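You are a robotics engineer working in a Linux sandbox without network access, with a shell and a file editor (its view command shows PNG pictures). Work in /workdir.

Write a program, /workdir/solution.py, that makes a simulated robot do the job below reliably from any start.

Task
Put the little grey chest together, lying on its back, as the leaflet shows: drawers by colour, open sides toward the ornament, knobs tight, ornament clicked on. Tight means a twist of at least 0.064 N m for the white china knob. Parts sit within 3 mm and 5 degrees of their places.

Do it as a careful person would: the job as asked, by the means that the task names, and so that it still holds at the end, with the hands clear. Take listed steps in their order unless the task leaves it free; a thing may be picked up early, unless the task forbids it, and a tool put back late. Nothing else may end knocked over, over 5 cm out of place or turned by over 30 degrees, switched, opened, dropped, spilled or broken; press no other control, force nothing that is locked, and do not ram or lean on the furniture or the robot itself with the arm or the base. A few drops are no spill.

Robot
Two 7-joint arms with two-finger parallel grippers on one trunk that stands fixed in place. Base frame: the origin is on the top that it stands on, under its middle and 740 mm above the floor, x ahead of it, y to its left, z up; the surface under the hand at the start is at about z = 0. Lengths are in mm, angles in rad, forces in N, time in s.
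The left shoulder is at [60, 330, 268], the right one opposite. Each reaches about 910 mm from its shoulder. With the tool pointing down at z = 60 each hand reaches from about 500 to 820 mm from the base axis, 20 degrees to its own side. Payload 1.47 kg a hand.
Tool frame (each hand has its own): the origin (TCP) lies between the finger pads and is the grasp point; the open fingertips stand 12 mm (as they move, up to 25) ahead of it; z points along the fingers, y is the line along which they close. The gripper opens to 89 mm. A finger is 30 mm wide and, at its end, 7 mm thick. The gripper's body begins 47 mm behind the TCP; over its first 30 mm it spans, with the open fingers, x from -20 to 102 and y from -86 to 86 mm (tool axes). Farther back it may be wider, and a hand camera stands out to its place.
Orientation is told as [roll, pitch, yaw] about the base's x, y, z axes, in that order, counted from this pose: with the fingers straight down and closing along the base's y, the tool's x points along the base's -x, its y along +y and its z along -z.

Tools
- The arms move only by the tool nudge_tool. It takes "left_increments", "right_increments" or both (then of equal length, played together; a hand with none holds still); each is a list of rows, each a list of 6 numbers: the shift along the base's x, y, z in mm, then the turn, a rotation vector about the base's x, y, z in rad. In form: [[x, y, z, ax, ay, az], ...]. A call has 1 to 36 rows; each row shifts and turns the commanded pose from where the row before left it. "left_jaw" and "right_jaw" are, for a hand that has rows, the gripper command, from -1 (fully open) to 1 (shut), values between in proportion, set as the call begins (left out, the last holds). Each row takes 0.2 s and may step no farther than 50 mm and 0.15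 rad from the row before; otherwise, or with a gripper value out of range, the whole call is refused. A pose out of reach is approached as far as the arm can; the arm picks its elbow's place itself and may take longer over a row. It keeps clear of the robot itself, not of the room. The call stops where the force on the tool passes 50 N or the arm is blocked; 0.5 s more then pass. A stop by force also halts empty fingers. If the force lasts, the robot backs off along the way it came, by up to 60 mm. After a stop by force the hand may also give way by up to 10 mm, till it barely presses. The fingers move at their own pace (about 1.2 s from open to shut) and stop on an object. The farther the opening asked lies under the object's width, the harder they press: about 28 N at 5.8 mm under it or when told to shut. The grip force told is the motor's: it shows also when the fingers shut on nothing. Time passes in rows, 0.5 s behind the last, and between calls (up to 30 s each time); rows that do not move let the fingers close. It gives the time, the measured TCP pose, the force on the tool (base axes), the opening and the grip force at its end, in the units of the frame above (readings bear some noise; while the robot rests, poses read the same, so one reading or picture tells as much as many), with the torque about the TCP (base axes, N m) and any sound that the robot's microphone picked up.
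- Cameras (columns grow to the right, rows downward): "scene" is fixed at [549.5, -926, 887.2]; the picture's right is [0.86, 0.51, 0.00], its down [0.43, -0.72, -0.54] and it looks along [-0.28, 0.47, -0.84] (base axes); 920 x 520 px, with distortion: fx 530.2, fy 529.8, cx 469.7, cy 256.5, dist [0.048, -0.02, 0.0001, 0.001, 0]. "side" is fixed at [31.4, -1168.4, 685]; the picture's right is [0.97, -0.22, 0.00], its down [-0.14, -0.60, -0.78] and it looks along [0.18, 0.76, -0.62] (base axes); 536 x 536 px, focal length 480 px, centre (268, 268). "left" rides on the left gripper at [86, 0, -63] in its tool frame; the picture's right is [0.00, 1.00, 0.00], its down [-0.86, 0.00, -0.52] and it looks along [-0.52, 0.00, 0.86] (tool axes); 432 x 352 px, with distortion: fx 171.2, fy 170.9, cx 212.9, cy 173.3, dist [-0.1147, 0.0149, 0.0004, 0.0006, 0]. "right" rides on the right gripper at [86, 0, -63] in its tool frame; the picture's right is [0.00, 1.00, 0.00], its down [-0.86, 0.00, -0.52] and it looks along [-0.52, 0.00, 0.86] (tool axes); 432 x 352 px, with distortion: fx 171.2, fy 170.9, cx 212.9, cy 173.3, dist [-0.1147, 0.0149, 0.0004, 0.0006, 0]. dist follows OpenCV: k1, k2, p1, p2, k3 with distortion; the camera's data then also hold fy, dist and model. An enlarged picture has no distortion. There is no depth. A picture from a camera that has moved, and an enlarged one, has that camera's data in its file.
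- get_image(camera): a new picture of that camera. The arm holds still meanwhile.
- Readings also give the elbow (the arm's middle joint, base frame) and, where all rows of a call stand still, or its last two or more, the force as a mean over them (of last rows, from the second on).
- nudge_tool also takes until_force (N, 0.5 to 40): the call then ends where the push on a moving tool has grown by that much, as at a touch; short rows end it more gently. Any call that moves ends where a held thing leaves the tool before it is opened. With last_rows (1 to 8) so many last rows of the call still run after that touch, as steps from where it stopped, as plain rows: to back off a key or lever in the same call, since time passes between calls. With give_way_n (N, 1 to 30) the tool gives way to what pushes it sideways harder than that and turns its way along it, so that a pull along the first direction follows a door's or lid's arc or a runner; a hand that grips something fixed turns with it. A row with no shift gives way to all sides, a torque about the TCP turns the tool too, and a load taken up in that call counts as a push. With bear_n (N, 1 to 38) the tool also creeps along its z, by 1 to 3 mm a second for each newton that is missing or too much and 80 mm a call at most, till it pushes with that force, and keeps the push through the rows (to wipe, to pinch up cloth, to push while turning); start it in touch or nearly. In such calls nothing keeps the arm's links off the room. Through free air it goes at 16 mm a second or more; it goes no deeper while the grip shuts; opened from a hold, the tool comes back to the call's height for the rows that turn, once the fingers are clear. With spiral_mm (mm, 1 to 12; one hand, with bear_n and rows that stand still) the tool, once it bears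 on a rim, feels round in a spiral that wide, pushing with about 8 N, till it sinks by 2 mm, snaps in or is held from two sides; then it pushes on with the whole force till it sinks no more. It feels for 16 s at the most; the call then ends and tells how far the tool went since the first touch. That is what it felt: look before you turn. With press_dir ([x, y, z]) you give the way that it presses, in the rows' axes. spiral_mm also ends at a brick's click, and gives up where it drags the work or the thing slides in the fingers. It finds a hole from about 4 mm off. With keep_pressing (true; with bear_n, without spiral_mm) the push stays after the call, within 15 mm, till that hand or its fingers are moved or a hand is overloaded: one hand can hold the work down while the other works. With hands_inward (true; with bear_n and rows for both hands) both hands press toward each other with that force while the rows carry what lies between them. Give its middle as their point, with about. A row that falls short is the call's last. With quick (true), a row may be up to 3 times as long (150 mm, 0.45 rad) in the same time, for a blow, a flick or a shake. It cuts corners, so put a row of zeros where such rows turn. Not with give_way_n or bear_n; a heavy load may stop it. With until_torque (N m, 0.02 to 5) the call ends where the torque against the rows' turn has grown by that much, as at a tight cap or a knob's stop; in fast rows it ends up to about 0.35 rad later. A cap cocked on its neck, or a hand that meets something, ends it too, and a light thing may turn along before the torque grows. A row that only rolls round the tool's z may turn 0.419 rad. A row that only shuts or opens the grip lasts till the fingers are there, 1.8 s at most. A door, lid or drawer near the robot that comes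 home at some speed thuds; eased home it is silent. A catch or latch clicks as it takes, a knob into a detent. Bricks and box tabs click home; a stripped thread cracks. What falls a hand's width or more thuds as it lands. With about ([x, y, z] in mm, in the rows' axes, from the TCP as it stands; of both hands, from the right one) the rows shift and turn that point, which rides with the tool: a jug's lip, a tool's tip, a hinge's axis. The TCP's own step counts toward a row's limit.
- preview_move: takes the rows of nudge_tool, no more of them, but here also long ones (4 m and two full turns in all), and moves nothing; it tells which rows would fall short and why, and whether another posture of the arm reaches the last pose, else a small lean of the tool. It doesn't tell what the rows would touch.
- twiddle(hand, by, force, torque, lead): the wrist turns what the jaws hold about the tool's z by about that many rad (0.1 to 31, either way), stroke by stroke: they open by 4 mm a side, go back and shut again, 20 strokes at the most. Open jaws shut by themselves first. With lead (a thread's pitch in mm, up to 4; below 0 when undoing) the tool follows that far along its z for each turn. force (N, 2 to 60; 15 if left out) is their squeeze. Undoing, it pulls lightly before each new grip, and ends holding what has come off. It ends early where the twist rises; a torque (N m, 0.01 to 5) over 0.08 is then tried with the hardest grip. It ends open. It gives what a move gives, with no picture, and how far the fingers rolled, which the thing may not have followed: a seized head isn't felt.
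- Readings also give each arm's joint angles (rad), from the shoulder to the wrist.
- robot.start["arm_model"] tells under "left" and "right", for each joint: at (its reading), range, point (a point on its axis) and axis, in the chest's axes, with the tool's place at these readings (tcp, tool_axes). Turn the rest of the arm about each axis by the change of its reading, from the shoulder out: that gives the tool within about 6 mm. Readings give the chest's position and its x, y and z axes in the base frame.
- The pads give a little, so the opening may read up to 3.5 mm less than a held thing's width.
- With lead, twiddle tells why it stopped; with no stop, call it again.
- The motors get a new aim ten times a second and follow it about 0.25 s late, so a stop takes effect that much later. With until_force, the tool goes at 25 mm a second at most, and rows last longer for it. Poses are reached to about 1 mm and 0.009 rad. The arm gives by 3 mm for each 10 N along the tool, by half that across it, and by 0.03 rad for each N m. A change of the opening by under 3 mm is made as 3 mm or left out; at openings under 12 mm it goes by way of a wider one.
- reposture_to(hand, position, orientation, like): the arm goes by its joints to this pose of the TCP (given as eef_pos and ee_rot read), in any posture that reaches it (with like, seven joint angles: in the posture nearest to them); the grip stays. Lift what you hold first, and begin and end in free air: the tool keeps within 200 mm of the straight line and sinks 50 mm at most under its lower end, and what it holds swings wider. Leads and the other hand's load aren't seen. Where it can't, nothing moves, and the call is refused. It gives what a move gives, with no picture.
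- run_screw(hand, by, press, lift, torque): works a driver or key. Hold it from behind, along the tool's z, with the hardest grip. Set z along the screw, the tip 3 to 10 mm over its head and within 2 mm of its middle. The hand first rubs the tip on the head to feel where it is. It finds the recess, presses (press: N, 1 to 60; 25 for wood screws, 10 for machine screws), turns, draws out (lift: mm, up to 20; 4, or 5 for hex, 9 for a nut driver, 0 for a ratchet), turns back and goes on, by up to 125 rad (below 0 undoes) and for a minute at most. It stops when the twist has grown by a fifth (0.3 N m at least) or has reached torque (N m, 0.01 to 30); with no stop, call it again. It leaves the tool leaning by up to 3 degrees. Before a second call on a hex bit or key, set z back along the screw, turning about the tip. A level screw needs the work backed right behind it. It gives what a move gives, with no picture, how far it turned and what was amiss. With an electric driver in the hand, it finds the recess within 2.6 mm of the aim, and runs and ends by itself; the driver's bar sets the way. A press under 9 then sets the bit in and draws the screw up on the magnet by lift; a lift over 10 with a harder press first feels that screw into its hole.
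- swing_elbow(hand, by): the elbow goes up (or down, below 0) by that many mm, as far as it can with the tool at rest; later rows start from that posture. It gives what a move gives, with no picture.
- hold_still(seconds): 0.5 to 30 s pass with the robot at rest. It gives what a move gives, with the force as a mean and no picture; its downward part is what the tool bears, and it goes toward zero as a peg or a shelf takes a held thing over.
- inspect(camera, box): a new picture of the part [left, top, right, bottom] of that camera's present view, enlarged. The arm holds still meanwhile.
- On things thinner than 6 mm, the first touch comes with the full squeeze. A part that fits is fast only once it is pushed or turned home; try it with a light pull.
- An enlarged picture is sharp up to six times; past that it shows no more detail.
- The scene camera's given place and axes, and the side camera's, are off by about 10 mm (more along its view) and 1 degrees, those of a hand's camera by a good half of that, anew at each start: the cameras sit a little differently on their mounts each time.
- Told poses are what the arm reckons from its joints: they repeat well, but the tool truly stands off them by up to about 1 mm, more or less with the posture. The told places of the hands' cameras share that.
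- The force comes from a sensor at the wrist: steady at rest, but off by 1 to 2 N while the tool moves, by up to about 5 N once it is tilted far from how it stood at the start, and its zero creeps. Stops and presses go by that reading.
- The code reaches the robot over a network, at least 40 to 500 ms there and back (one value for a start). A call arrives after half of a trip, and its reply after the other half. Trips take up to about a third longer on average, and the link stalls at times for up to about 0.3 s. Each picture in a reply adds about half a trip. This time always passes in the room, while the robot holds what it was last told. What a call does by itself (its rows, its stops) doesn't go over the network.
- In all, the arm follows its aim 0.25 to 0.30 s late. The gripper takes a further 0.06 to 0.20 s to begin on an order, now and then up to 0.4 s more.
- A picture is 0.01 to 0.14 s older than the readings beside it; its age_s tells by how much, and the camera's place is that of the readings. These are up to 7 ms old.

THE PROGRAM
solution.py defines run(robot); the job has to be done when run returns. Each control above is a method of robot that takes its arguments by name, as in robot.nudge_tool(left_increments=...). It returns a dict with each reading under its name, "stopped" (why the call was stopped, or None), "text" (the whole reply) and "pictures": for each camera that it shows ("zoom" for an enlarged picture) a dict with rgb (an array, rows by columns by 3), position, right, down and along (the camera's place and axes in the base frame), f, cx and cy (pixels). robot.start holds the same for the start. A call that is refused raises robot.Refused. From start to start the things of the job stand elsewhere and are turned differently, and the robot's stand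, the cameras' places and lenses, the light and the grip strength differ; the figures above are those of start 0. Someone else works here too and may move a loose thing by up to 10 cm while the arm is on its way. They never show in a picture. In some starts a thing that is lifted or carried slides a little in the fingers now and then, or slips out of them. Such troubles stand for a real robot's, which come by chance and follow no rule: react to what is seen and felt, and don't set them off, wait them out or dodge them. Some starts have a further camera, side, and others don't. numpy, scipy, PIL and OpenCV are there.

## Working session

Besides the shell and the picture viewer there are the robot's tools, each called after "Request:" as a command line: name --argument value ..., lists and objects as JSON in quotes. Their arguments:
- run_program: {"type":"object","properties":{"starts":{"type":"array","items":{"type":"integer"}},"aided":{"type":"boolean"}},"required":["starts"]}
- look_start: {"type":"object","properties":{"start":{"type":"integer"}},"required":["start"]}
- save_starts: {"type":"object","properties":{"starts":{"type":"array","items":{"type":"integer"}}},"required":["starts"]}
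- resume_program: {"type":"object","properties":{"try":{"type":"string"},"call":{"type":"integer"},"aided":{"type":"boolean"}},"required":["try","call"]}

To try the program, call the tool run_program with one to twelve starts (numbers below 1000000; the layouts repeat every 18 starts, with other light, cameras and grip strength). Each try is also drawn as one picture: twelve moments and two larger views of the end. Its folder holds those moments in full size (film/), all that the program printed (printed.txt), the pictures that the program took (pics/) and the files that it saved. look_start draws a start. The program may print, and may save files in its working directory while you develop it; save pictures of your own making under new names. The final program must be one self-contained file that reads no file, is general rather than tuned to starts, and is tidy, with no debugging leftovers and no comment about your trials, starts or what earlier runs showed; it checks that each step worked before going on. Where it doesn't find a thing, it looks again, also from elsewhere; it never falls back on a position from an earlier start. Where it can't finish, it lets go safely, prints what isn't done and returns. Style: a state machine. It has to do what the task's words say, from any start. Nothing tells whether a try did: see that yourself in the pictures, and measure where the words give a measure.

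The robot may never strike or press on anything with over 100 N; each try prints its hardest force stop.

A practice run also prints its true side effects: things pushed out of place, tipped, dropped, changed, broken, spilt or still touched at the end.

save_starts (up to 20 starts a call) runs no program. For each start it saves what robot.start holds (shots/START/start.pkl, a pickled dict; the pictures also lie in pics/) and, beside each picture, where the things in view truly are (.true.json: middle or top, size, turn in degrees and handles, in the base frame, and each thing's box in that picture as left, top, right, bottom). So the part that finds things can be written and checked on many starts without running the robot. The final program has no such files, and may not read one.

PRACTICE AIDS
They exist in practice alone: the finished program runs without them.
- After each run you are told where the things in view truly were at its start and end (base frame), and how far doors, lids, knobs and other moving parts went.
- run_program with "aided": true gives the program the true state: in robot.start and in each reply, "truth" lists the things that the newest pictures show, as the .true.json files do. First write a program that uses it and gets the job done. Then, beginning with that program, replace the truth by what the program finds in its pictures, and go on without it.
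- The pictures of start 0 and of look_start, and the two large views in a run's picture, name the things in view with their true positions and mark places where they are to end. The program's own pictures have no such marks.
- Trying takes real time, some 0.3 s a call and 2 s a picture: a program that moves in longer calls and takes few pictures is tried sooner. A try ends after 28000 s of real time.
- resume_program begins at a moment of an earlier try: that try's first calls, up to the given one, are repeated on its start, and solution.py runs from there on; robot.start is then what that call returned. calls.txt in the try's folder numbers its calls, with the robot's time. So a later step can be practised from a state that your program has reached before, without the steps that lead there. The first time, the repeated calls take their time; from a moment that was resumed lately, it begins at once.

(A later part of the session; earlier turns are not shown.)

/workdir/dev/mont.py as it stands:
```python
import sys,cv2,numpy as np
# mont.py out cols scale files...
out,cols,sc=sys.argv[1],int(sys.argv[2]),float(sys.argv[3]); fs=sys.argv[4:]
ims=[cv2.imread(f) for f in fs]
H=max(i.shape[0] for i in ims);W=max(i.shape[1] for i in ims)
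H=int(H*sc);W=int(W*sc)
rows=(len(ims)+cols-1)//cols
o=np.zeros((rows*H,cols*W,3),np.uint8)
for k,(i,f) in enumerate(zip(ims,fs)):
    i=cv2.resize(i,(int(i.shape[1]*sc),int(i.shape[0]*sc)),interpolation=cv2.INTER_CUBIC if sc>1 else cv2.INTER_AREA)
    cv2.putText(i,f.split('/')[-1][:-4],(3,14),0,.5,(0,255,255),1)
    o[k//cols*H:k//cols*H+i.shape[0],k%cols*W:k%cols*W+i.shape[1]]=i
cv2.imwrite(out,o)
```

Request:
run_program --starts '[18,19,20,21,22,23,24,25,26]' --aided true

```text
start 18: the program ran to its end; ended at 59 s after 29 calls; force stops 0; side effects: none; picture: runs/014_start18/film.png
truly, at the start (base frame, mm): little grey chest middle [373.0, -365.0, 39.0], turned -4.0 degrees; long divider middle [457.0, -677.0, 41.0], turned -101.0 degrees; short divider middle [378.0, -661.0, 41.0], turned -101.0 degrees; short divider middle [418.0, -669.0, 41.0], turned -101.0 degrees; small pink drawer middle [458.0, -122.0, 40.0], turned 87.0 degrees; small yellow drawer middle [104.0, -208.0, 40.0], turned 21.0 degrees; small green drawer middle [368.0, -54.0, 40.0], turned 95.0 degrees; small teal drawer middle [543.0, -26.0, 40.0], turned 175.0 degrees; small blue drawer middle [200.0, -187.0, 40.0], turned 50.0 degrees; small purple drawer middle [339.0, -139.0, 40.0], turned -55.0 degrees; white china knob middle [143.0, -429.0, 13.0], turned -29.0 degrees; white china knob middle [262.0, -511.0, 13.0], turned 70.0 degrees; white china knob middle [100.0, -634.0, 13.0], turned 110.0 degrees; white china knob middle [381.0, -527.0, 13.0], turned -53.0 degrees; white china knob middle [203.0, -613.0, 13.0], turned -53.0 degrees; white china knob middle [254.0, -613.0, 13.0], turned -124.0 degrees
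truly, at the end (base frame, mm): little grey chest middle [373.0, -365.0, 39.0], turned -4.0 degrees; long divider middle [457.0, -677.0, 41.0], turned -101.0 degrees; short divider middle [378.0, -661.0, 41.0], turned -101.0 degrees; short divider middle [418.0, -669.0, 41.0], turned -101.0 degrees; small pink drawer middle [458.0, -122.0, 40.0], turned 87.0 degrees; small yellow drawer middle [104.0, -208.0, 40.0], turned 21.0 degrees; small green drawer middle [368.0, -54.0, 40.0], turned 95.0 degrees; small teal drawer middle [543.0, -26.0, 40.0], turned 175.0 degrees; small blue drawer middle [200.0, -187.0, 40.0], turned 50.0 degrees; small purple drawer middle [339.0, -139.0, 40.0], turned -55.0 degrees; white china knob middle [143.0, -429.0, 13.0], turned -29.0 degrees; white china knob middle [262.0, -511.0, 13.0], turned 70.0 degrees; white china knob middle [100.0, -634.0, 13.0], turned 110.0 degrees; white china knob middle [381.0, -527.0, 13.0], turned -53.0 degrees; white china knob middle [203.0, -613.0, 13.0], turned -53.0 degrees; white china knob middle [254.0, -613.0, 13.0], turned -124.0 degrees
real time 53 calls 29

start 19: the program ran to its end; ended at 59 s after 29 calls; force stops 0; side effects: none; picture: runs/014_start19/film.png
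truly, at the start (base frame, mm): little grey chest middle [296.0, 204.0, 39.0], turned -84.0 degrees; long divider middle [447.0, -3.0, 41.0], turned -72.0 degrees; short divider middle [371.0, -27.0, 41.0], turned -72.0 degrees; short divider middle [409.0, -15.0, 41.0], turned -72.0 degrees; small pink drawer middle [442.0, 444.0, 40.0], turned -110.0 degrees; small yellow drawer middle [209.0, 439.0, 40.0], turned -24.0 degrees; small green drawer middle [311.0, 519.0, 40.0], turned -94.0 degrees; small teal drawer middle [383.0, 565.0, 40.0], turned -175.0 degrees; small blue drawer middle [175.0, 532.0, 40.0], turned 6.0 degrees; small purple drawer middle [360.0, 415.0, 40.0], turned -69.0 degrees; white china knob middle [94.0, 217.0, 13.0], turned -6.0 degrees; white china knob middle [47.0, 109.0, 13.0], turned 45.0 degrees; white china knob middle [260.0, -131.0, 13.0], turned 138.0 degrees; white china knob middle [251.0, 40.0, 13.0], turned -95.0 degrees; white china knob middle [195.0, 51.0, 13.0], turned -119.0 degrees; white china knob middle [262.0, -26.0, 13.0], turned 14.0 degrees
truly, at the end (base frame, mm): little grey chest middle [296.0, 204.0, 39.0], turned -84.0 degrees; long divider middle [447.0, -3.0, 41.0], turned -72.0 degrees; short divider middle [371.0, -27.0, 41.0], turned -72.0 degrees; short divider middle [409.0, -15.0, 41.0], turned -72.0 degrees; small pink drawer middle [442.0, 444.0, 40.0], turned -110.0 degrees; small yellow drawer middle [209.0, 439.0, 40.0], turned -24.0 degrees; small green drawer middle [311.0, 519.0, 40.0], turned -94.0 degrees; small teal drawer middle [383.0, 565.0, 40.0], turned -175.0 degrees; small blue drawer middle [175.0, 532.0, 40.0], turned 6.0 degrees; small purple drawer middle [360.0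, 415.0, 40.0], turned -69.0 degrees; white china knob middle [94.0, 217.0, 13.0], turned -6.0 degrees; white china knob middle [47.0, 109.0, 13.0], turned 45.0 degrees; white china knob middle [260.0, -131.0, 13.0], turned 138.0 degrees; white china knob middle [251.0, 40.0, 13.0], turned -95.0 degrees; white china knob middle [195.0, 51.0, 13.0], turned -119.0 degrees; white china knob middle [262.0, -26.0, 13.0], turned 14.0 degrees
real time 53 calls 29

start 20: the program ran to its end; ended at 60 s after 29 calls; force stops 0; side effects: none; picture: runs/014_start20/film.png
truly, at the start (base frame, mm): little grey chest middle [288.0, 216.0, 39.0], turned 0.0 degrees; long divider middle [465.0, -21.0, 41.0], turned -101.0 degrees; short divider middle [387.0, -6.0, 41.0], turned -101.0 degrees; short divider middle [426.0, -14.0, 41.0], turned -101.0 degrees; small pink drawer middle [457.0, 410.0, 40.0], turned 30.0 degrees; small yellow drawer middle [139.0, 470.0, 40.0], turned -20.0 degrees; small green drawer middle [349.0, 522.0, 40.0], turned 33.0 degrees; small teal drawer middle [514.0, 507.0, 40.0], turned -15.0 degrees; small blue drawer middle [249.0, 533.0, 40.0], turned -107.0 degrees; small purple drawer middle [350.0, 369.0, 40.0], turned -30.0 degrees; white china knob middle [188.0, 2.0, 13.0], turned -124.0 degrees; white china knob middle [135.0, -19.0, 13.0], turned -145.0 degrees; white china knob middle [298.0, -102.0, 13.0], turned -24.0 degrees; white china knob middle [207.0, 66.0, 13.0], turned -165.0 degrees; white china knob middle [310.0, -26.0, 13.0], turned -98.0 degrees; white china knob middle [269.0, 33.0, 13.0], turned 170.0 degrees
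truly, at the end (base frame, mm): little grey chest middle [288.0, 216.0, 39.0], turned 0.0 degrees; long divider middle [465.0, -21.0, 41.0], turned -101.0 degrees; short divider middle [387.0, -6.0, 41.0], turned -101.0 degrees; short divider middle [426.0, -14.0, 41.0], turned -101.0 degrees; small pink drawer middle [457.0, 410.0, 40.0], turned 30.0 degrees; small yellow drawer middle [139.0, 470.0, 40.0], turned -20.0 degrees; small green drawer middle [349.0, 522.0, 40.0], turned 33.0 degrees; small teal drawer middle [514.0, 507.0, 40.0], turned -15.0 degrees; small blue drawer middle [249.0, 533.0, 40.0], turned -107.0 degrees; small purple drawer middle [350.0, 369.0, 40.0], turned -30.0 degrees; white china knob middle [188.0, 2.0, 13.0], turned -124.0 degrees; white china knob middle [135.0, -19.0, 13.0], turned -145.0 degrees; white china knob middle [298.0, -102.0, 13.0], turned -24.0 degrees; white china knob middle [207.0, 66.0, 13.0], turned -165.0 degrees; white china knob middle [310.0, -26.0, 13.0], turned -98.0 degrees; white china knob middle [269.0, 33.0, 13.0], turned 170.0 degrees
real time 48 calls 29

start 21: the program ran to its end; ended at 62 s after 29 calls; force stops 0; side effects: none; picture: runs/014_start21/film.png
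truly, at the start (base frame, mm): little grey chest middle [278.0, 201.0, 39.0], turned -89.0 degrees; long divider middle [427.0, -65.0, 41.0], turned -91.0 degrees; short divider middle [347.0, -63.0, 41.0], turned -91.0 degrees; short divider middle [387.0, -64.0, 41.0], turned -91.0 degrees; small pink drawer middle [391.0, 397.0, 40.0], turned -108.0 degrees; small yellow drawer middle [219.0, 372.0, 40.0], turned -137.0 degrees; small green drawer middle [314.0, 534.0, 40.0], turned -54.0 degrees; small teal drawer middle [442.0, 522.0, 40.0], turned 84.0 degrees; small blue drawer middle [141.0, 477.0, 40.0], turned 159.0 degrees; small purple drawer middle [307.0, 430.0, 40.0], turned -110.0 degrees; white china knob middle [112.0, 138.0, 13.0], turned 155.0 degrees; white china knob middle [216.0, 46.0, 13.0], turned -72.0 degrees; white china knob middle [151.0, -115.0, 13.0], turned 29.0 degrees; white china knob middle [412.0, 156.0, 13.0], turned -105.0 degrees; white china knob middle [270.0, 24.0, 13.0], turned 4.0 degrees; white china knob middle [261.0, -117.0, 13.0], turned 5.0 degrees
truly, at the end (base frame, mm): little grey chest middle [278.0, 201.0, 39.0], turned -89.0 degrees; long divider middle [427.0, -65.0, 41.0], turned -91.0 degrees; short divider middle [347.0, -63.0, 41.0], turned -91.0 degrees; short divider middle [387.0, -64.0, 41.0], turned -91.0 degrees; small pink drawer middle [391.0, 397.0, 40.0], turned -108.0 degrees; small yellow drawer middle [219.0, 372.0, 40.0], turned -137.0 degrees; small green drawer middle [314.0, 534.0, 40.0], turned -54.0 degrees; small teal drawer middle [442.0, 522.0, 40.0], turned 84.0 degrees; small blue drawer middle [141.0, 477.0, 40.0], turned 159.0 degrees; small purple drawer middle [307.0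, 430.0, 40.0], turned -110.0 degrees; white china knob middle [112.0, 138.0, 13.0], turned 155.0 degrees; white china knob middle [216.0, 46.0, 13.0], turned -72.0 degrees; white china knob middle [151.0, -115.0, 13.0], turned 29.0 degrees; white china knob middle [412.0, 156.0, 13.0], turned -105.0 degrees; white china knob middle [270.0, 24.0, 13.0], turned 4.0 degrees; white china knob middle [261.0, -117.0, 13.0], turned 5.0 degrees
real time 51 calls 29

start 22: the program ran to its end; ended at 62 s after 29 calls; force stops 0; side effects: none; picture: runs/014_start22/film.png
truly, at the start (base frame, mm): little grey chest middle [329.0, -251.0, 39.0], turned -90.0 degrees; long divider middle [447.0, -540.0, 41.0], turned -85.0 degrees; short divider middle [367.0, -547.0, 41.0], turned -85.0 degrees; short divider middle [407.0, -544.0, 41.0], turned -85.0 degrees; small pink drawer middle [431.0, -93.0, 40.0], turned 88.0 degrees; small yellow drawer middle [113.0, -218.0, 40.0], turned -45.0 degrees; small green drawer middle [208.0, -57.0, 40.0], turned -102.0 degrees; small teal drawer middle [331.0, 42.0, 40.0], turned 128.0 degrees; small blue drawer middle [109.0, -84.0, 40.0], turned 71.0 degrees; small purple drawer middle [345.0, -40.0, 40.0], turned -86.0 degrees; white china knob middle [185.0, -365.0, 13.0], turned 172.0 degrees; white china knob middle [115.0, -511.0, 13.0], turned 10.0 degrees; white china knob middle [162.0, -558.0, 13.0], turned 99.0 degrees; white china knob middle [302.0, -396.0, 13.0], turned 131.0 degrees; white china knob middle [218.0, -493.0, 13.0], turned -85.0 degrees; white china knob middle [307.0, -612.0, 13.0], turned -28.0 degrees
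truly, at the end (base frame, mm): little grey chest middle [329.0, -251.0, 39.0], turned -90.0 degrees; long divider middle [447.0, -540.0, 41.0], turned -85.0 degrees; short divider middle [367.0, -547.0, 41.0], turned -85.0 degrees; short divider middle [407.0, -544.0, 41.0], turned -85.0 degrees; small pink drawer middle [431.0, -93.0, 40.0], turned 88.0 degrees; small yellow drawer middle [113.0, -218.0, 40.0], turned -45.0 degrees; small green drawer middle [208.0, -57.0, 40.0], turned -102.0 degrees; small teal drawer middle [331.0, 42.0, 40.0], turned 128.0 degrees; small blue drawer middle [109.0, -84.0, 40.0], turned 71.0 degrees; small purple drawer middle [345.0, -40.0, 40.0], turned -86.0 degrees; white china knob middle [185.0, -365.0, 13.0], turned 172.0 degrees; white china knob middle [115.0, -511.0, 13.0], turned 10.0 degrees; white china knob middle [162.0, -558.0, 13.0], turned 99.0 degrees; white china knob middle [302.0, -396.0, 13.0], turned 131.0 degrees; white china knob middle [218.0, -493.0, 13.0], turned -85.0 degrees; white china knob middle [307.0, -612.0, 13.0], turned -28.0 degrees
real time 48 calls 29

start 23: the program ran to its end; ended at 64 s after 29 calls; force stops 0; side effects: none; picture: runs/014_start23/film.png
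truly, at the start (base frame, mm): little grey chest middle [296.0, 29.0, 39.0], turned -79.0 degrees; long divider middle [463.0, -205.0, 41.0], turned -99.0 degrees; short divider middle [384.0, -192.0, 41.0], turned -99.0 degrees; short divider middle [424.0, -199.0, 41.0], turned -99.0 degrees; small pink drawer middle [459.0, 160.0, 40.0], turned -26.0 degrees; small yellow drawer middle [216.0, 218.0, 40.0], turned -80.0 degrees; small green drawer middle [315.0, 250.0, 40.0], turned 99.0 degrees; small teal drawer middle [443.0, 369.0, 40.0], turned 17.0 degrees; small blue drawer middle [215.0, 330.0, 40.0], turned 166.0 degrees; small purple drawer middle [436.0, 274.0, 40.0], turned -134.0 degrees; white china knob middle [102.0, -80.0, 13.0], turned -171.0 degrees; white china knob middle [177.0, -236.0, 13.0], turned -93.0 degrees; white china knob middle [193.0, -317.0, 13.0], turned -138.0 degrees; white china knob middle [303.0, -159.0, 13.0], turned -69.0 degrees; white china knob middle [240.0, -184.0, 13.0], turned -68.0 degrees; white china knob middle [352.0, -292.0, 13.0], turned 178.0 degrees
truly, at the end (base frame, mm): little grey chest middle [296.0, 29.0, 39.0], turned -79.0 degrees; long divider middle [463.0, -205.0, 41.0], turned -99.0 degrees; short divider middle [384.0, -192.0, 41.0], turned -99.0 degrees; short divider middle [424.0, -199.0, 41.0], turned -99.0 degrees; small pink drawer middle [459.0, 160.0, 40.0], turned -26.0 degrees; small yellow drawer middle [216.0, 218.0, 40.0], turned -80.0 degrees; small green drawer middle [315.0, 250.0, 40.0], turned 99.0 degrees; small teal drawer middle [443.0, 369.0, 40.0], turned 17.0 degrees; small blue drawer middle [215.0, 330.0, 40.0], turned 166.0 degrees; small purple drawer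 middle [436.0, 274.0, 40.0], turned -134.0 degrees; white china knob middle [102.0, -80.0, 13.0], turned -171.0 degrees; white china knob middle [177.0, -236.0, 13.0], turned -93.0 degrees; white china knob middle [193.0, -317.0, 13.0], turned -138.0 degrees; white china knob middle [303.0, -159.0, 13.0], turned -69.0 degrees; white china knob middle [240.0, -184.0, 13.0], turned -68.0 degrees; white china knob middle [352.0, -292.0, 13.0], turned 178.0 degrees
real time 50 calls 29

start 24: the program ran to its end; ended at 54 s after 29 calls; force stops 0; side effects: none; picture: runs/014_start24/film.png
truly, at the start (base frame, mm): little grey chest middle [321.0, -406.0, 39.0], turned 175.0 degrees; long divider middle [467.0, -663.0, 41.0], turned -85.0 degrees; short divider middle [388.0, -671.0, 41.0], turned -85.0 degrees; short divider middle [428.0, -667.0, 41.0], turned -85.0 degrees; small pink drawer middle [432.0, -235.0, 40.0], turned -92.0 degrees; small yellow drawer middle [222.0, -241.0, 40.0], turned 31.0 degrees; small green drawer middle [310.0, -83.0, 40.0], turned 109.0 degrees; small teal drawer middle [478.0, -108.0, 40.0], turned 10.0 degrees; small blue drawer middle [107.0, -173.0, 40.0], turned -65.0 degrees; small purple drawer middle [327.0, -186.0, 40.0], turned -89.0 degrees; white china knob middle [121.0, -463.0, 13.0], turned -85.0 degrees; white china knob middle [168.0, -641.0, 13.0], turned 35.0 degrees; white china knob middle [210.0, -568.0, 13.0], turned 166.0 degrees; white china knob middle [397.0, -566.0, 13.0], turned 109.0 degrees; white china knob middle [275.0, -570.0, 13.0], turned 78.0 degrees; white china knob middle [349.0, -758.0, 13.0], turned -36.0 degrees
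truly, at the end (base frame, mm): little grey chest middle [321.0, -406.0, 39.0], turned 175.0 degrees; long divider middle [467.0, -663.0, 41.0], turned -85.0 degrees; short divider middle [388.0, -671.0, 41.0], turned -85.0 degrees; short divider middle [428.0, -667.0, 41.0], turned -85.0 degrees; small pink drawer middle [432.0, -235.0, 40.0], turned -92.0 degrees; small yellow drawer middle [222.0, -241.0, 40.0], turned 31.0 degrees; small green drawer middle [310.0, -83.0, 40.0], turned 109.0 degrees; small teal drawer middle [478.0, -108.0, 40.0], turned 10.0 degrees; small blue drawer middle [107.0, -173.0, 40.0], turned -65.0 degrees; small purple drawer middle [327.0, -186.0, 40.0], turned -89.0 degrees; white china knob middle [121.0, -463.0, 13.0], turned -85.0 degrees; white china knob middle [168.0, -641.0, 13.0], turned 35.0 degrees; white china knob middle [210.0, -568.0, 13.0], turned 166.0 degrees; white china knob middle [397.0, -566.0, 13.0], turned 109.0 degrees; white china knob middle [275.0, -570.0, 13.0], turned 78.0 degrees; white china knob middle [349.0, -758.0, 13.0], turned -36.0 degrees
real time 48 calls 29

start 25: the program ran to its end; ended at 58 s after 29 calls; force stops 0; side effects: none; picture: runs/014_start25/film.png
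truly, at the start (base frame, mm): little grey chest middle [359.0, 128.0, 39.0], turned -47.0 degrees; long divider middle [453.0, -156.0, 41.0], turned -102.0 degrees; short divider middle [375.0, -140.0, 41.0], turned -102.0 degrees; short divider middle [414.0, -148.0, 41.0], turned -102.0 degrees; small pink drawer middle [383.0, 331.0, 40.0], turned -81.0 degrees; small yellow drawer middle [192.0, 323.0, 40.0], turned -72.0 degrees; small green drawer middle [357.0, 436.0, 40.0], turned -14.0 degrees; small teal drawer middle [448.0, 454.0, 40.0], turned -149.0 degrees; small blue drawer middle [179.0, 441.0, 40.0], turned 85.0 degrees; small purple drawer middle [276.0, 346.0, 40.0], turned -14.0 degrees; white china knob middle [167.0, 49.0, 13.0], turned -73.0 degrees; white china knob middle [72.0, -90.0, 13.0], turned -93.0 degrees; white china knob middle [118.0, -143.0, 13.0], turned -100.0 degrees; white china knob middle [181.0, -38.0, 13.0], turned -126.0 degrees; white china knob middle [368.0, -43.0, 13.0], turned -174.0 degrees; white china knob middle [305.0, -95.0, 13.0], turned 68.0 degrees
truly, at the end (base frame, mm): little grey chest middle [359.0, 128.0, 39.0], turned -47.0 degrees; long divider middle [453.0, -156.0, 41.0], turned -102.0 degrees; short divider middle [375.0, -140.0, 41.0], turned -102.0 degrees; short divider middle [414.0, -148.0, 41.0], turned -102.0 degrees; small pink drawer middle [383.0, 331.0, 40.0], turned -81.0 degrees; small yellow drawer middle [192.0, 323.0, 40.0], turned -72.0 degrees; small green drawer middle [357.0, 436.0, 40.0], turned -14.0 degrees; small teal drawer middle [448.0, 454.0, 40.0], turned -149.0 degrees; small blue drawer middle [179.0, 441.0, 40.0], turned 85.0 degrees; small purple drawer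 middle [276.0, 346.0, 40.0], turned -14.0 degrees; white china knob middle [167.0, 49.0, 13.0], turned -73.0 degrees; white china knob middle [72.0, -90.0, 13.0], turned -93.0 degrees; white china knob middle [118.0, -143.0, 13.0], turned -100.0 degrees; white china knob middle [181.0, -38.0, 13.0], turned -126.0 degrees; white china knob middle [368.0, -43.0, 13.0], turned -174.0 degrees; white china knob middle [305.0, -95.0, 13.0], turned 68.0 degrees
real time 51 calls 29

start 26: the program ran to its end; ended at 52 s after 29 calls; force stops 0; side effects: none; picture: runs/014_start26/film.png
truly, at the start (base frame, mm): little grey chest middle [323.0, -251.0, 39.0], turned -176.0 degrees; long divider middle [415.0, -448.0, 41.0], turned -56.0 degrees; short divider middle [348.0, -492.0, 41.0], turned -56.0 degrees; short divider middle [382.0, -470.0, 41.0], turned -56.0 degrees; small pink drawer middle [417.0, -104.0, 40.0], turned -69.0 degrees; small yellow drawer middle [84.0, -163.0, 40.0], turned -133.0 degrees; small green drawer middle [198.0, -76.0, 40.0], turned 107.0 degrees; small teal drawer middle [301.0, 44.0, 40.0], turned -92.0 degrees; small blue drawer middle [165.0, 37.0, 40.0], turned -11.0 degrees; small purple drawer middle [307.0, -92.0, 40.0], turned -107.0 degrees; white china knob middle [166.0, -451.0, 13.0], turned -136.0 degrees; white china knob middle [131.0, -536.0, 13.0], turned 53.0 degrees; white china knob middle [200.0, -651.0, 13.0], turned 177.0 degrees; white china knob middle [151.0, -385.0, 13.0], turned -2.0 degrees; white china knob middle [272.0, -402.0, 13.0], turned -77.0 degrees; white china knob middle [251.0, -536.0, 13.0], turned -92.0 degrees
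truly, at the end (base frame, mm): little grey chest middle [323.0, -251.0, 39.0], turned -176.0 degrees; long divider middle [415.0, -448.0, 41.0], turned -56.0 degrees; short divider middle [348.0, -492.0, 41.0], turned -56.0 degrees; short divider middle [382.0, -470.0, 41.0], turned -56.0 degrees; small pink drawer middle [417.0, -104.0, 40.0], turned -69.0 degrees; small yellow drawer middle [84.0, -163.0, 40.0], turned -133.0 degrees; small green drawer middle [198.0, -76.0, 40.0], turned 107.0 degrees; small teal drawer middle [301.0, 44.0, 40.0], turned -92.0 degrees; small blue drawer middle [165.0, 37.0, 40.0], turned -11.0 degrees; small purple drawer middle [307.0, -92.0, 40.0], turned -107.0 degrees; white china knob middle [166.0, -451.0, 13.0], turned -136.0 degrees; white china knob middle [131.0, -536.0, 13.0], turned 53.0 degrees; white china knob middle [200.0, -651.0, 13.0], turned 177.0 degrees; white china knob middle [151.0, -385.0, 13.0], turned -2.0 degrees; white china knob middle [272.0, -402.0, 13.0], turned -77.0 degrees; white china knob middle [251.0, -536.0, 13.0], turned -92.0 degrees
real time 41 calls 29
```

```bash
cd /workdir; tail -qn 3 runs/0*_start{18,19,20,21,22,23,24,25,26}/printed.txt; ls -ld --time-style=full-iso runs/0*_start{18,19,20,21,22,23,24,25,26}/log.jsonl | awk '{print $7,$9}'
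```

```text
real time 53 calls 29
real time 53 calls 29
real time 48 calls 29
real time 51 calls 29
real time 48 calls 29
real time 50 calls 29
real time 48 calls 29
real time 51 calls 29
real time 41 calls 29
03:10:07.762862072 runs/014_start18/log.jsonl
03:10:12.441837754 runs/014_start19/log.jsonl
03:10:39.675011165 runs/014_start20/log.jsonl
03:10:43.355989990 runs/014_start21/log.jsonl
03:10:42.069736243 runs/014_start22/log.jsonl
03:10:37.153833038 runs/014_start23/log.jsonl
03:10:05.538537137 runs/014_start24/log.jsonl
03:10:11.184678211 runs/014_start25/log.jsonl
03:10:57.742055997 runs/014_start26/log.jsonl
```

Request:
run_program --starts '[27,28,29,30,31,32,33,34,35]' --aided true

```text
start 27: the program ran to its end; ended at 63 s after 29 calls; force stops 0; side effects: none; picture: runs/015_start27/film.png
truly, at the start (base frame, mm): little grey chest middle [316.0, -23.0, 39.0], turned -93.0 degrees; long divider middle [426.0, -285.0, 41.0], turned -88.0 degrees; short divider middle [346.0, -288.0, 41.0], turned -88.0 degrees; short divider middle [386.0, -287.0, 41.0], turned -88.0 degrees; small pink drawer middle [404.0, 156.0, 40.0], turned -89.0 degrees; small yellow drawer middle [113.0, 78.0, 40.0], turned 53.0 degrees; small green drawer middle [270.0, 281.0, 40.0], turned -18.0 degrees; small teal drawer middle [459.0, 280.0, 40.0], turned 67.0 degrees; small blue drawer middle [200.0, 159.0, 40.0], turned 7.0 degrees; small purple drawer middle [314.0, 160.0, 40.0], turned -82.0 degrees; white china knob middle [241.0, -209.0, 13.0], turned -139.0 degrees; white china knob middle [79.0, -97.0, 13.0], turned -105.0 degrees; white china knob middle [176.0, -158.0, 13.0], turned 168.0 degrees; white china knob middle [335.0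, -171.0, 13.0], turned -4.0 degrees; white china knob middle [284.0, -258.0, 13.0], turned 0.0 degrees; white china knob middle [265.0, -340.0, 13.0], turned -115.0 degrees
truly, at the end (base frame, mm): little grey chest middle [316.0, -23.0, 39.0], turned -93.0 degrees; long divider middle [426.0, -285.0, 41.0], turned -88.0 degrees; short divider middle [346.0, -288.0, 41.0], turned -88.0 degrees; short divider middle [386.0, -287.0, 41.0], turned -88.0 degrees; small pink drawer middle [404.0, 156.0, 40.0], turned -89.0 degrees; small yellow drawer middle [113.0, 78.0, 40.0], turned 53.0 degrees; small green drawer middle [270.0, 281.0, 40.0], turned -18.0 degrees; small teal drawer middle [459.0, 280.0, 40.0], turned 67.0 degrees; small blue drawer middle [200.0, 159.0, 40.0], turned 7.0 degrees; small purple drawer middle [314.0, 160.0, 40.0], turned -82.0 degrees; white china knob middle [241.0, -209.0, 13.0], turned -139.0 degrees; white china knob middle [79.0, -97.0, 13.0], turned -105.0 degrees; white china knob middle [176.0, -158.0, 13.0], turned 168.0 degrees; white china knob middle [335.0, -171.0, 13.0], turned -4.0 degrees; white china knob middle [284.0, -258.0, 13.0], turned 0.0 degrees; white china knob middle [265.0, -340.0, 13.0], turned -115.0 degrees
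real time 52 calls 29

start 28: the program ran to its end; ended at 55 s after 29 calls; force stops 0; side effects: none; picture: runs/015_start28/film.png
truly, at the start (base frame, mm): little grey chest middle [318.0, 32.0, 39.0], turned -89.0 degrees; long divider middle [423.0, -205.0, 41.0], turned -96.0 degrees; short divider middle [344.0, -197.0, 41.0], turned -96.0 degrees; short divider middle [384.0, -201.0, 41.0], turned -96.0 degrees; small pink drawer middle [428.0, 203.0, 40.0], turned -84.0 degrees; small yellow drawer middle [121.0, 143.0, 40.0], turned -125.0 degrees; small green drawer middle [382.0, 346.0, 40.0], turned -40.0 degrees; small teal drawer middle [533.0, 303.0, 40.0], turned -11.0 degrees; small blue drawer middle [293.0, 302.0, 40.0], turned 157.0 degrees; small purple drawer middle [325.0, 217.0, 40.0], turned -157.0 degrees; white china knob middle [90.0, -46.0, 13.0], turned -140.0 degrees; white china knob middle [34.0, -112.0, 13.0], turned -1.0 degrees; white china knob middle [226.0, -281.0, 13.0], turned -146.0 degrees; white china knob middle [181.0, -59.0, 13.0], turned 103.0 degrees; white china knob middle [182.0, -130.0, 13.0], turned 87.0 degrees; white china knob middle [373.0, -312.0, 13.0], turned -17.0 degrees
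truly, at the end (base frame, mm): little grey chest middle [318.0, 32.0, 39.0], turned -89.0 degrees; long divider middle [423.0, -205.0, 41.0], turned -96.0 degrees; short divider middle [344.0, -197.0, 41.0], turned -96.0 degrees; short divider middle [384.0, -201.0, 41.0], turned -96.0 degrees; small pink drawer middle [428.0, 203.0, 40.0], turned -84.0 degrees; small yellow drawer middle [121.0, 143.0, 40.0], turned -125.0 degrees; small green drawer middle [382.0, 346.0, 40.0], turned -40.0 degrees; small teal drawer middle [533.0, 303.0, 40.0], turned -11.0 degrees; small blue drawer middle [293.0, 302.0, 40.0], turned 157.0 degrees; small purple drawer middle [325.0, 217.0, 40.0], turned -157.0 degrees; white china knob middle [90.0, -46.0, 13.0], turned -140.0 degrees; white china knob middle [34.0, -112.0, 13.0], turned -1.0 degrees; white china knob middle [226.0, -281.0, 13.0], turned -146.0 degrees; white china knob middle [181.0, -59.0, 13.0], turned 103.0 degrees; white china knob middle [182.0, -130.0, 13.0], turned 87.0 degrees; white china knob middle [373.0, -312.0, 13.0], turned -17.0 degrees
real time 44 calls 29

start 29: the program ran to its end; ended at 65 s after 29 calls; force stops 0; side effects: none; picture: runs/015_start29/film.png
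truly, at the start (base frame, mm): little grey chest middle [320.0, 79.0, 39.0], turned 178.0 degrees; long divider middle [425.0, -235.0, 41.0], turned -90.0 degrees; short divider middle [345.0, -235.0, 41.0], turned -90.0 degrees; short divider middle [385.0, -235.0, 41.0], turned -90.0 degrees; small pink drawer middle [448.0, 225.0, 40.0], turned -153.0 degrees; small yellow drawer middle [147.0, 208.0, 40.0], turned -123.0 degrees; small green drawer middle [346.0, 309.0, 40.0], turned 96.0 degrees; small teal drawer middle [456.0, 364.0, 40.0], turned -155.0 degrees; small blue drawer middle [227.0, 303.0, 40.0], turned 127.0 degrees; small purple drawer middle [279.0, 214.0, 40.0], turned -88.0 degrees; white china knob middle [192.0, -175.0, 13.0], turned -141.0 degrees; white china knob middle [181.0, -244.0, 13.0], turned -103.0 degrees; white china knob middle [222.0, -323.0, 13.0], turned -145.0 degrees; white china knob middle [195.0, -120.0, 13.0], turned -135.0 degrees; white china knob middle [365.0, -105.0, 13.0], turned -156.0 degrees; white china knob middle [340.0, -380.0, 13.0], turned -166.0 degrees
truly, at the end (base frame, mm): little grey chest middle [320.0, 79.0, 39.0], turned 178.0 degrees; long divider middle [425.0, -235.0, 41.0], turned -90.0 degrees; short divider middle [345.0, -235.0, 41.0], turned -90.0 degrees; short divider middle [385.0, -235.0, 41.0], turned -90.0 degrees; small pink drawer middle [448.0, 225.0, 40.0], turned -153.0 degrees; small yellow drawer middle [147.0, 208.0, 40.0], turned -123.0 degrees; small green drawer middle [346.0, 309.0, 40.0], turned 96.0 degrees; small teal drawer middle [456.0, 364.0, 40.0], turned -155.0 degrees; small blue drawer middle [227.0, 303.0, 40.0], turned 127.0 degrees; small purple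 drawer middle [279.0, 214.0, 40.0], turned -88.0 degrees; white china knob middle [192.0, -175.0, 13.0], turned -141.0 degrees; white china knob middle [181.0, -244.0, 13.0], turned -103.0 degrees; white china knob middle [222.0, -323.0, 13.0], turned -145.0 degrees; white china knob middle [195.0, -120.0, 13.0], turned -135.0 degrees; white china knob middle [365.0, -105.0, 13.0], turned -156.0 degrees; white china knob middle [340.0, -380.0, 13.0], turned -166.0 degrees
real time 50 calls 29

start 30: the program ran to its end; ended at 59 s after 29 calls; force stops 0; side effects: none; picture: runs/015_start30/film.png
truly, at the start (base frame, mm): little grey chest middle [356.0, 101.0, 39.0], turned -92.0 degrees; long divider middle [421.0, -146.0, 41.0], turned -69.0 degrees; short divider middle [346.0, -175.0, 41.0], turned -69.0 degrees; short divider middle [384.0, -161.0, 41.0], turned -69.0 degrees; small pink drawer middle [405.0, 292.0, 40.0], turned 68.0 degrees; small yellow drawer middle [191.0, 297.0, 40.0], turned 162.0 degrees; small green drawer middle [338.0, 436.0, 40.0], turned -80.0 degrees; small teal drawer middle [435.0, 413.0, 40.0], turned -66.0 degrees; small blue drawer middle [213.0, 379.0, 40.0], turned 15.0 degrees; small purple drawer middle [302.0, 276.0, 40.0], turned -95.0 degrees; white china knob middle [198.0, -8.0, 13.0], turned 77.0 degrees; white china knob middle [187.0, -100.0, 13.0], turned -68.0 degrees; white china knob middle [83.0, -35.0, 13.0], turned -101.0 degrees; white china knob middle [196.0, 83.0, 13.0], turned -174.0 degrees; white china knob middle [206.0, -54.0, 13.0], turned -96.0 degrees; white china knob middle [279.0, -205.0, 13.0], turned -84.0 degrees
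truly, at the end (base frame, mm): little grey chest middle [356.0, 101.0, 39.0], turned -92.0 degrees; long divider middle [421.0, -146.0, 41.0], turned -69.0 degrees; short divider middle [346.0, -175.0, 41.0], turned -69.0 degrees; short divider middle [384.0, -161.0, 41.0], turned -69.0 degrees; small pink drawer middle [405.0, 292.0, 40.0], turned 68.0 degrees; small yellow drawer middle [191.0, 297.0, 40.0], turned 162.0 degrees; small green drawer middle [338.0, 436.0, 40.0], turned -80.0 degrees; small teal drawer middle [435.0, 413.0, 40.0], turned -66.0 degrees; small blue drawer middle [213.0, 379.0, 40.0], turned 15.0 degrees; small purple drawer middle [302.0, 276.0, 40.0], turned -95.0 degrees; white china knob middle [198.0, -8.0, 13.0], turned 77.0 degrees; white china knob middle [187.0, -100.0, 13.0], turned -68.0 degrees; white china knob middle [83.0, -35.0, 13.0], turned -101.0 degrees; white china knob middle [196.0, 83.0, 13.0], turned -174.0 degrees; white china knob middle [206.0, -54.0, 13.0], turned -96.0 degrees; white china knob middle [279.0, -205.0, 13.0], turned -84.0 degrees
real time 50 calls 29

start 31: the program ran to its end; ended at 67 s after 29 calls; force stops 0; side effects: none; picture: runs/015_start31/film.png
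truly, at the start (base frame, mm): little grey chest middle [270.0, -244.0, 39.0], turned -90.0 degrees; long divider middle [425.0, -529.0, 41.0], turned -88.0 degrees; short divider middle [345.0, -531.0, 41.0], turned -88.0 degrees; short divider middle [385.0, -530.0, 41.0], turned -88.0 degrees; small pink drawer middle [427.0, -81.0, 40.0], turned -52.0 degrees; small yellow drawer middle [124.0, 16.0, 40.0], turned 68.0 degrees; small green drawer middle [308.0, 6.0, 40.0], turned -163.0 degrees; small teal drawer middle [428.0, 60.0, 40.0], turned -167.0 degrees; small blue drawer middle [117.0, -88.0, 40.0], turned -96.0 degrees; small purple drawer middle [325.0, -81.0, 40.0], turned -75.0 degrees; white china knob middle [147.0, -386.0, 13.0], turned 160.0 degrees; white china knob middle [61.0, -426.0, 13.0], turned 157.0 degrees; white china knob middle [154.0, -597.0, 13.0], turned -15.0 degrees; white china knob middle [263.0, -431.0, 13.0], turned -119.0 degrees; white china knob middle [242.0, -494.0, 13.0], turned 139.0 degrees; white china knob middle [220.0, -560.0, 13.0], turned 163.0 degrees
truly, at the end (base frame, mm): little grey chest middle [270.0, -244.0, 39.0], turned -90.0 degrees; long divider middle [425.0, -529.0, 41.0], turned -88.0 degrees; short divider middle [345.0, -531.0, 41.0], turned -88.0 degrees; short divider middle [385.0, -530.0, 41.0], turned -88.0 degrees; small pink drawer middle [427.0, -81.0, 40.0], turned -52.0 degrees; small yellow drawer middle [124.0, 16.0, 40.0], turned 68.0 degrees; small green drawer middle [308.0, 6.0, 40.0], turned -163.0 degrees; small teal drawer middle [428.0, 60.0, 40.0], turned -167.0 degrees; small blue drawer middle [117.0, -88.0, 40.0], turned -96.0 degrees; small purple drawer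 middle [325.0, -81.0, 40.0], turned -75.0 degrees; white china knob middle [147.0, -386.0, 13.0], turned 160.0 degrees; white china knob middle [61.0, -426.0, 13.0], turned 157.0 degrees; white china knob middle [154.0, -597.0, 13.0], turned -15.0 degrees; white china knob middle [263.0, -431.0, 13.0], turned -119.0 degrees; white china knob middle [242.0, -494.0, 13.0], turned 139.0 degrees; white china knob middle [220.0, -560.0, 13.0], turned 163.0 degrees
real time 47 calls 29

start 32: the program ran to its end; ended at 59 s after 29 calls; force stops 0; side effects: none; picture: runs/015_start32/film.png
truly, at the start (base frame, mm): little grey chest middle [335.0, 218.0, 39.0], turned -92.0 degrees; long divider middle [422.0, -6.0, 41.0], turned -82.0 degrees; short divider middle [343.0, -18.0, 41.0], turned -82.0 degrees; short divider middle [382.0, -12.0, 41.0], turned -82.0 degrees; small pink drawer middle [416.0, 387.0, 40.0], turned 46.0 degrees; small yellow drawer middle [221.0, 418.0, 40.0], turned 105.0 degrees; small green drawer middle [322.0, 505.0, 40.0], turned -118.0 degrees; small teal drawer middle [449.0, 507.0, 40.0], turned -99.0 degrees; small blue drawer middle [125.0, 417.0, 40.0], turned 144.0 degrees; small purple drawer middle [327.0, 385.0, 40.0], turned -79.0 degrees; white china knob middle [183.0, 141.0, 13.0], turned 73.0 degrees; white china knob middle [135.0, 1.0, 13.0], turned 145.0 degrees; white china knob middle [285.0, -122.0, 13.0], turned -66.0 degrees; white china knob middle [283.0, 68.0, 13.0], turned -95.0 degrees; white china knob middle [212.0, 88.0, 13.0], turned -85.0 degrees; white china knob middle [200.0, -45.0, 13.0], turned -64.0 degrees
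truly, at the end (base frame, mm): little grey chest middle [335.0, 218.0, 39.0], turned -92.0 degrees; long divider middle [422.0, -6.0, 41.0], turned -82.0 degrees; short divider middle [343.0, -18.0, 41.0], turned -82.0 degrees; short divider middle [382.0, -12.0, 41.0], turned -82.0 degrees; small pink drawer middle [416.0, 387.0, 40.0], turned 46.0 degrees; small yellow drawer middle [221.0, 418.0, 40.0], turned 105.0 degrees; small green drawer middle [322.0, 505.0, 40.0], turned -118.0 degrees; small teal drawer middle [449.0, 507.0, 40.0], turned -99.0 degrees; small blue drawer middle [125.0, 417.0, 40.0], turned 144.0 degrees; small purple drawer middle [327.0, 385.0, 40.0], turned -79.0 degrees; white china knob middle [183.0, 141.0, 13.0], turned 73.0 degrees; white china knob middle [135.0, 1.0, 13.0], turned 145.0 degrees; white china knob middle [285.0, -122.0, 13.0], turned -66.0 degrees; white china knob middle [283.0, 68.0, 13.0], turned -95.0 degrees; white china knob middle [212.0, 88.0, 13.0], turned -85.0 degrees; white china knob middle [200.0, -45.0, 13.0], turned -64.0 degrees
real time 51 calls 29

start 33: the program ran to its end; ended at 56 s after 29 calls; force stops 0; side effects: none; picture: runs/015_start33/film.png
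truly, at the start (base frame, mm): little grey chest middle [306.0, -59.0, 39.0], turned 3.0 degrees; long divider middle [424.0, -373.0, 41.0], turned -89.0 degrees; short divider middle [344.0, -374.0, 41.0], turned -89.0 degrees; short divider middle [384.0, -373.0, 41.0], turned -89.0 degrees; small pink drawer middle [376.0, 131.0, 40.0], turned -81.0 degrees; small yellow drawer middle [135.0, 26.0, 40.0], turned -64.0 degrees; small green drawer middle [270.0, 224.0, 40.0], turned -13.0 degrees; small teal drawer middle [524.0, 227.0, 40.0], turned -40.0 degrees; small blue drawer middle [93.0, 170.0, 40.0], turned 161.0 degrees; small purple drawer middle [240.0, 116.0, 40.0], turned 51.0 degrees; white china knob middle [155.0, -145.0, 13.0], turned -49.0 degrees; white china knob middle [221.0, -274.0, 13.0], turned 97.0 degrees; white china knob middle [218.0, -331.0, 13.0], turned 155.0 degrees; white china knob middle [303.0, -185.0, 13.0], turned 55.0 degrees; white china knob middle [263.0, -256.0, 13.0], turned 84.0 degrees; white china knob middle [228.0, -380.0, 13.0], turned -116.0 degrees
truly, at the end (base frame, mm): little grey chest middle [306.0, -59.0, 39.0], turned 3.0 degrees; long divider middle [424.0, -373.0, 41.0], turned -89.0 degrees; short divider middle [344.0, -374.0, 41.0], turned -89.0 degrees; short divider middle [384.0, -373.0, 41.0], turned -89.0 degrees; small pink drawer middle [376.0, 131.0, 40.0], turned -81.0 degrees; small yellow drawer middle [135.0, 26.0, 40.0], turned -64.0 degrees; small green drawer middle [270.0, 224.0, 40.0], turned -13.0 degrees; small teal drawer middle [524.0, 227.0, 40.0], turned -40.0 degrees; small blue drawer middle [93.0, 170.0, 40.0], turned 161.0 degrees; small purple drawer middle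 [240.0, 116.0, 40.0], turned 51.0 degrees; white china knob middle [155.0, -145.0, 13.0], turned -49.0 degrees; white china knob middle [221.0, -274.0, 13.0], turned 97.0 degrees; white china knob middle [218.0, -331.0, 13.0], turned 155.0 degrees; white china knob middle [303.0, -185.0, 13.0], turned 55.0 degrees; white china knob middle [263.0, -256.0, 13.0], turned 84.0 degrees; white china knob middle [228.0, -380.0, 13.0], turned -116.0 degrees
real time 44 calls 29

start 34: the program ran to its end; ended at 54 s after 29 calls; force stops 0; side effects: none; picture: runs/015_start34/film.png
truly, at the start (base frame, mm): little grey chest middle [351.0, -273.0, 39.0], turned 78.0 degrees; long divider middle [427.0, -593.0, 41.0], turned -103.0 degrees; short divider middle [349.0, -574.0, 41.0], turned -103.0 degrees; short divider middle [388.0, -583.0, 41.0], turned -103.0 degrees; small pink drawer middle [441.0, -71.0, 40.0], turned -113.0 degrees; small yellow drawer middle [42.0, -118.0, 40.0], turned 121.0 degrees; small green drawer middle [249.0, -74.0, 40.0], turned -8.0 degrees; small teal drawer middle [371.0, 32.0, 40.0], turned -140.0 degrees; small blue drawer middle [147.0, -51.0, 40.0], turned -77.0 degrees; small purple drawer middle [334.0, -62.0, 40.0], turned -115.0 degrees; white china knob middle [161.0, -391.0, 13.0], turned 17.0 degrees; white china knob middle [151.0, -453.0, 13.0], turned 0.0 degrees; white china knob middle [215.0, -443.0, 13.0], turned -175.0 degrees; white china knob middle [202.0, -313.0, 13.0], turned -115.0 degrees; white china knob middle [221.0, -508.0, 13.0], turned -94.0 degrees; white china knob middle [151.0, -548.0, 13.0], turned -107.0 degrees
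truly, at the end (base frame, mm): little grey chest middle [351.0, -273.0, 39.0], turned 78.0 degrees; long divider middle [427.0, -593.0, 41.0], turned -103.0 degrees; short divider middle [349.0, -574.0, 41.0], turned -103.0 degrees; short divider middle [388.0, -583.0, 41.0], turned -103.0 degrees; small pink drawer middle [441.0, -71.0, 40.0], turned -113.0 degrees; small yellow drawer middle [42.0, -118.0, 40.0], turned 121.0 degrees; small green drawer middle [249.0, -74.0, 40.0], turned -8.0 degrees; small teal drawer middle [371.0, 32.0, 40.0], turned -140.0 degrees; small blue drawer middle [147.0, -51.0, 40.0], turned -77.0 degrees; small purple drawer middle [334.0, -62.0, 40.0], turned -115.0 degrees; white china knob middle [161.0, -391.0, 13.0], turned 17.0 degrees; white china knob middle [151.0, -453.0, 13.0], turned 0.0 degrees; white china knob middle [215.0, -443.0, 13.0], turned -175.0 degrees; white china knob middle [202.0, -313.0, 13.0], turned -115.0 degrees; white china knob middle [221.0, -508.0, 13.0], turned -94.0 degrees; white china knob middle [151.0, -548.0, 13.0], turned -107.0 degrees
real time 46 calls 29

start 35: the program ran to its end; ended at 53 s after 29 calls; force stops 0; side effects: none; picture: runs/015_start35/film.png
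truly, at the start (base frame, mm): little grey chest middle [388.0, 43.0, 39.0], turned 172.0 degrees; long divider middle [454.0, -228.0, 41.0], turned -87.0 degrees; short divider middle [374.0, -233.0, 41.0], turned -87.0 degrees; short divider middle [414.0, -231.0, 41.0], turned -87.0 degrees; small pink drawer middle [459.0, 203.0, 40.0], turned 152.0 degrees; small yellow drawer middle [168.0, 137.0, 40.0], turned -115.0 degrees; small green drawer middle [294.0, 345.0, 40.0], turned -179.0 degrees; small teal drawer middle [492.0, 365.0, 40.0], turned 68.0 degrees; small blue drawer middle [204.0, 284.0, 40.0], turned 165.0 degrees; small purple drawer middle [362.0, 246.0, 40.0], turned -29.0 degrees; white china knob middle [280.0, -99.0, 13.0], turned 58.0 degrees; white china knob middle [162.0, -38.0, 13.0], turned 96.0 degrees; white china knob middle [99.0, -166.0, 13.0], turned -87.0 degrees; white china knob middle [221.0, -8.0, 13.0], turned 74.0 degrees; white china knob middle [193.0, -179.0, 13.0], turned -123.0 degrees; white china knob middle [295.0, -226.0, 13.0], turned 82.0 degrees
truly, at the end (base frame, mm): little grey chest middle [388.0, 43.0, 39.0], turned 172.0 degrees; long divider middle [454.0, -228.0, 41.0], turned -87.0 degrees; short divider middle [374.0, -233.0, 41.0], turned -87.0 degrees; short divider middle [414.0, -231.0, 41.0], turned -87.0 degrees; small pink drawer middle [459.0, 203.0, 40.0], turned 152.0 degrees; small yellow drawer middle [168.0, 137.0, 40.0], turned -115.0 degrees; small green drawer middle [294.0, 345.0, 40.0], turned -179.0 degrees; small teal drawer middle [492.0, 365.0, 40.0], turned 68.0 degrees; small blue drawer middle [204.0, 284.0, 40.0], turned 165.0 degrees; small purple drawer middle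 [362.0, 246.0, 40.0], turned -29.0 degrees; white china knob middle [280.0, -99.0, 13.0], turned 58.0 degrees; white china knob middle [162.0, -38.0, 13.0], turned 96.0 degrees; white china knob middle [99.0, -166.0, 13.0], turned -87.0 degrees; white china knob middle [221.0, -8.0, 13.0], turned 74.0 degrees; white china knob middle [193.0, -179.0, 13.0], turned -123.0 degrees; white china knob middle [295.0, -226.0, 13.0], turned 82.0 degrees
real time 43 calls 29
```

```bash
cd /workdir; ls runs/014_start18/pics | tr '\n' ' '; python dev/mont.py v/a.png 4 1.1 $(ls runs/014_start18/pics/*.png | grep -v "/000_")
```

```text
000_left.json 000_left.png 000_right.json 000_right.png 000_scene.json 000_scene.png 000_side.json 000_side.png 006_scene.json 006_scene.png 008_left.json 008_left.png 011_left.json 011_left.png 013_left.json 013_left.png 016_left.json 016_left.png 019_left.json 019_left.png 024_right.json 024_right.png 027_right.json 027_right.png 029_right.json 029_right.png 032_right.json 032_right.png 035_right.json 035_right.png 
```

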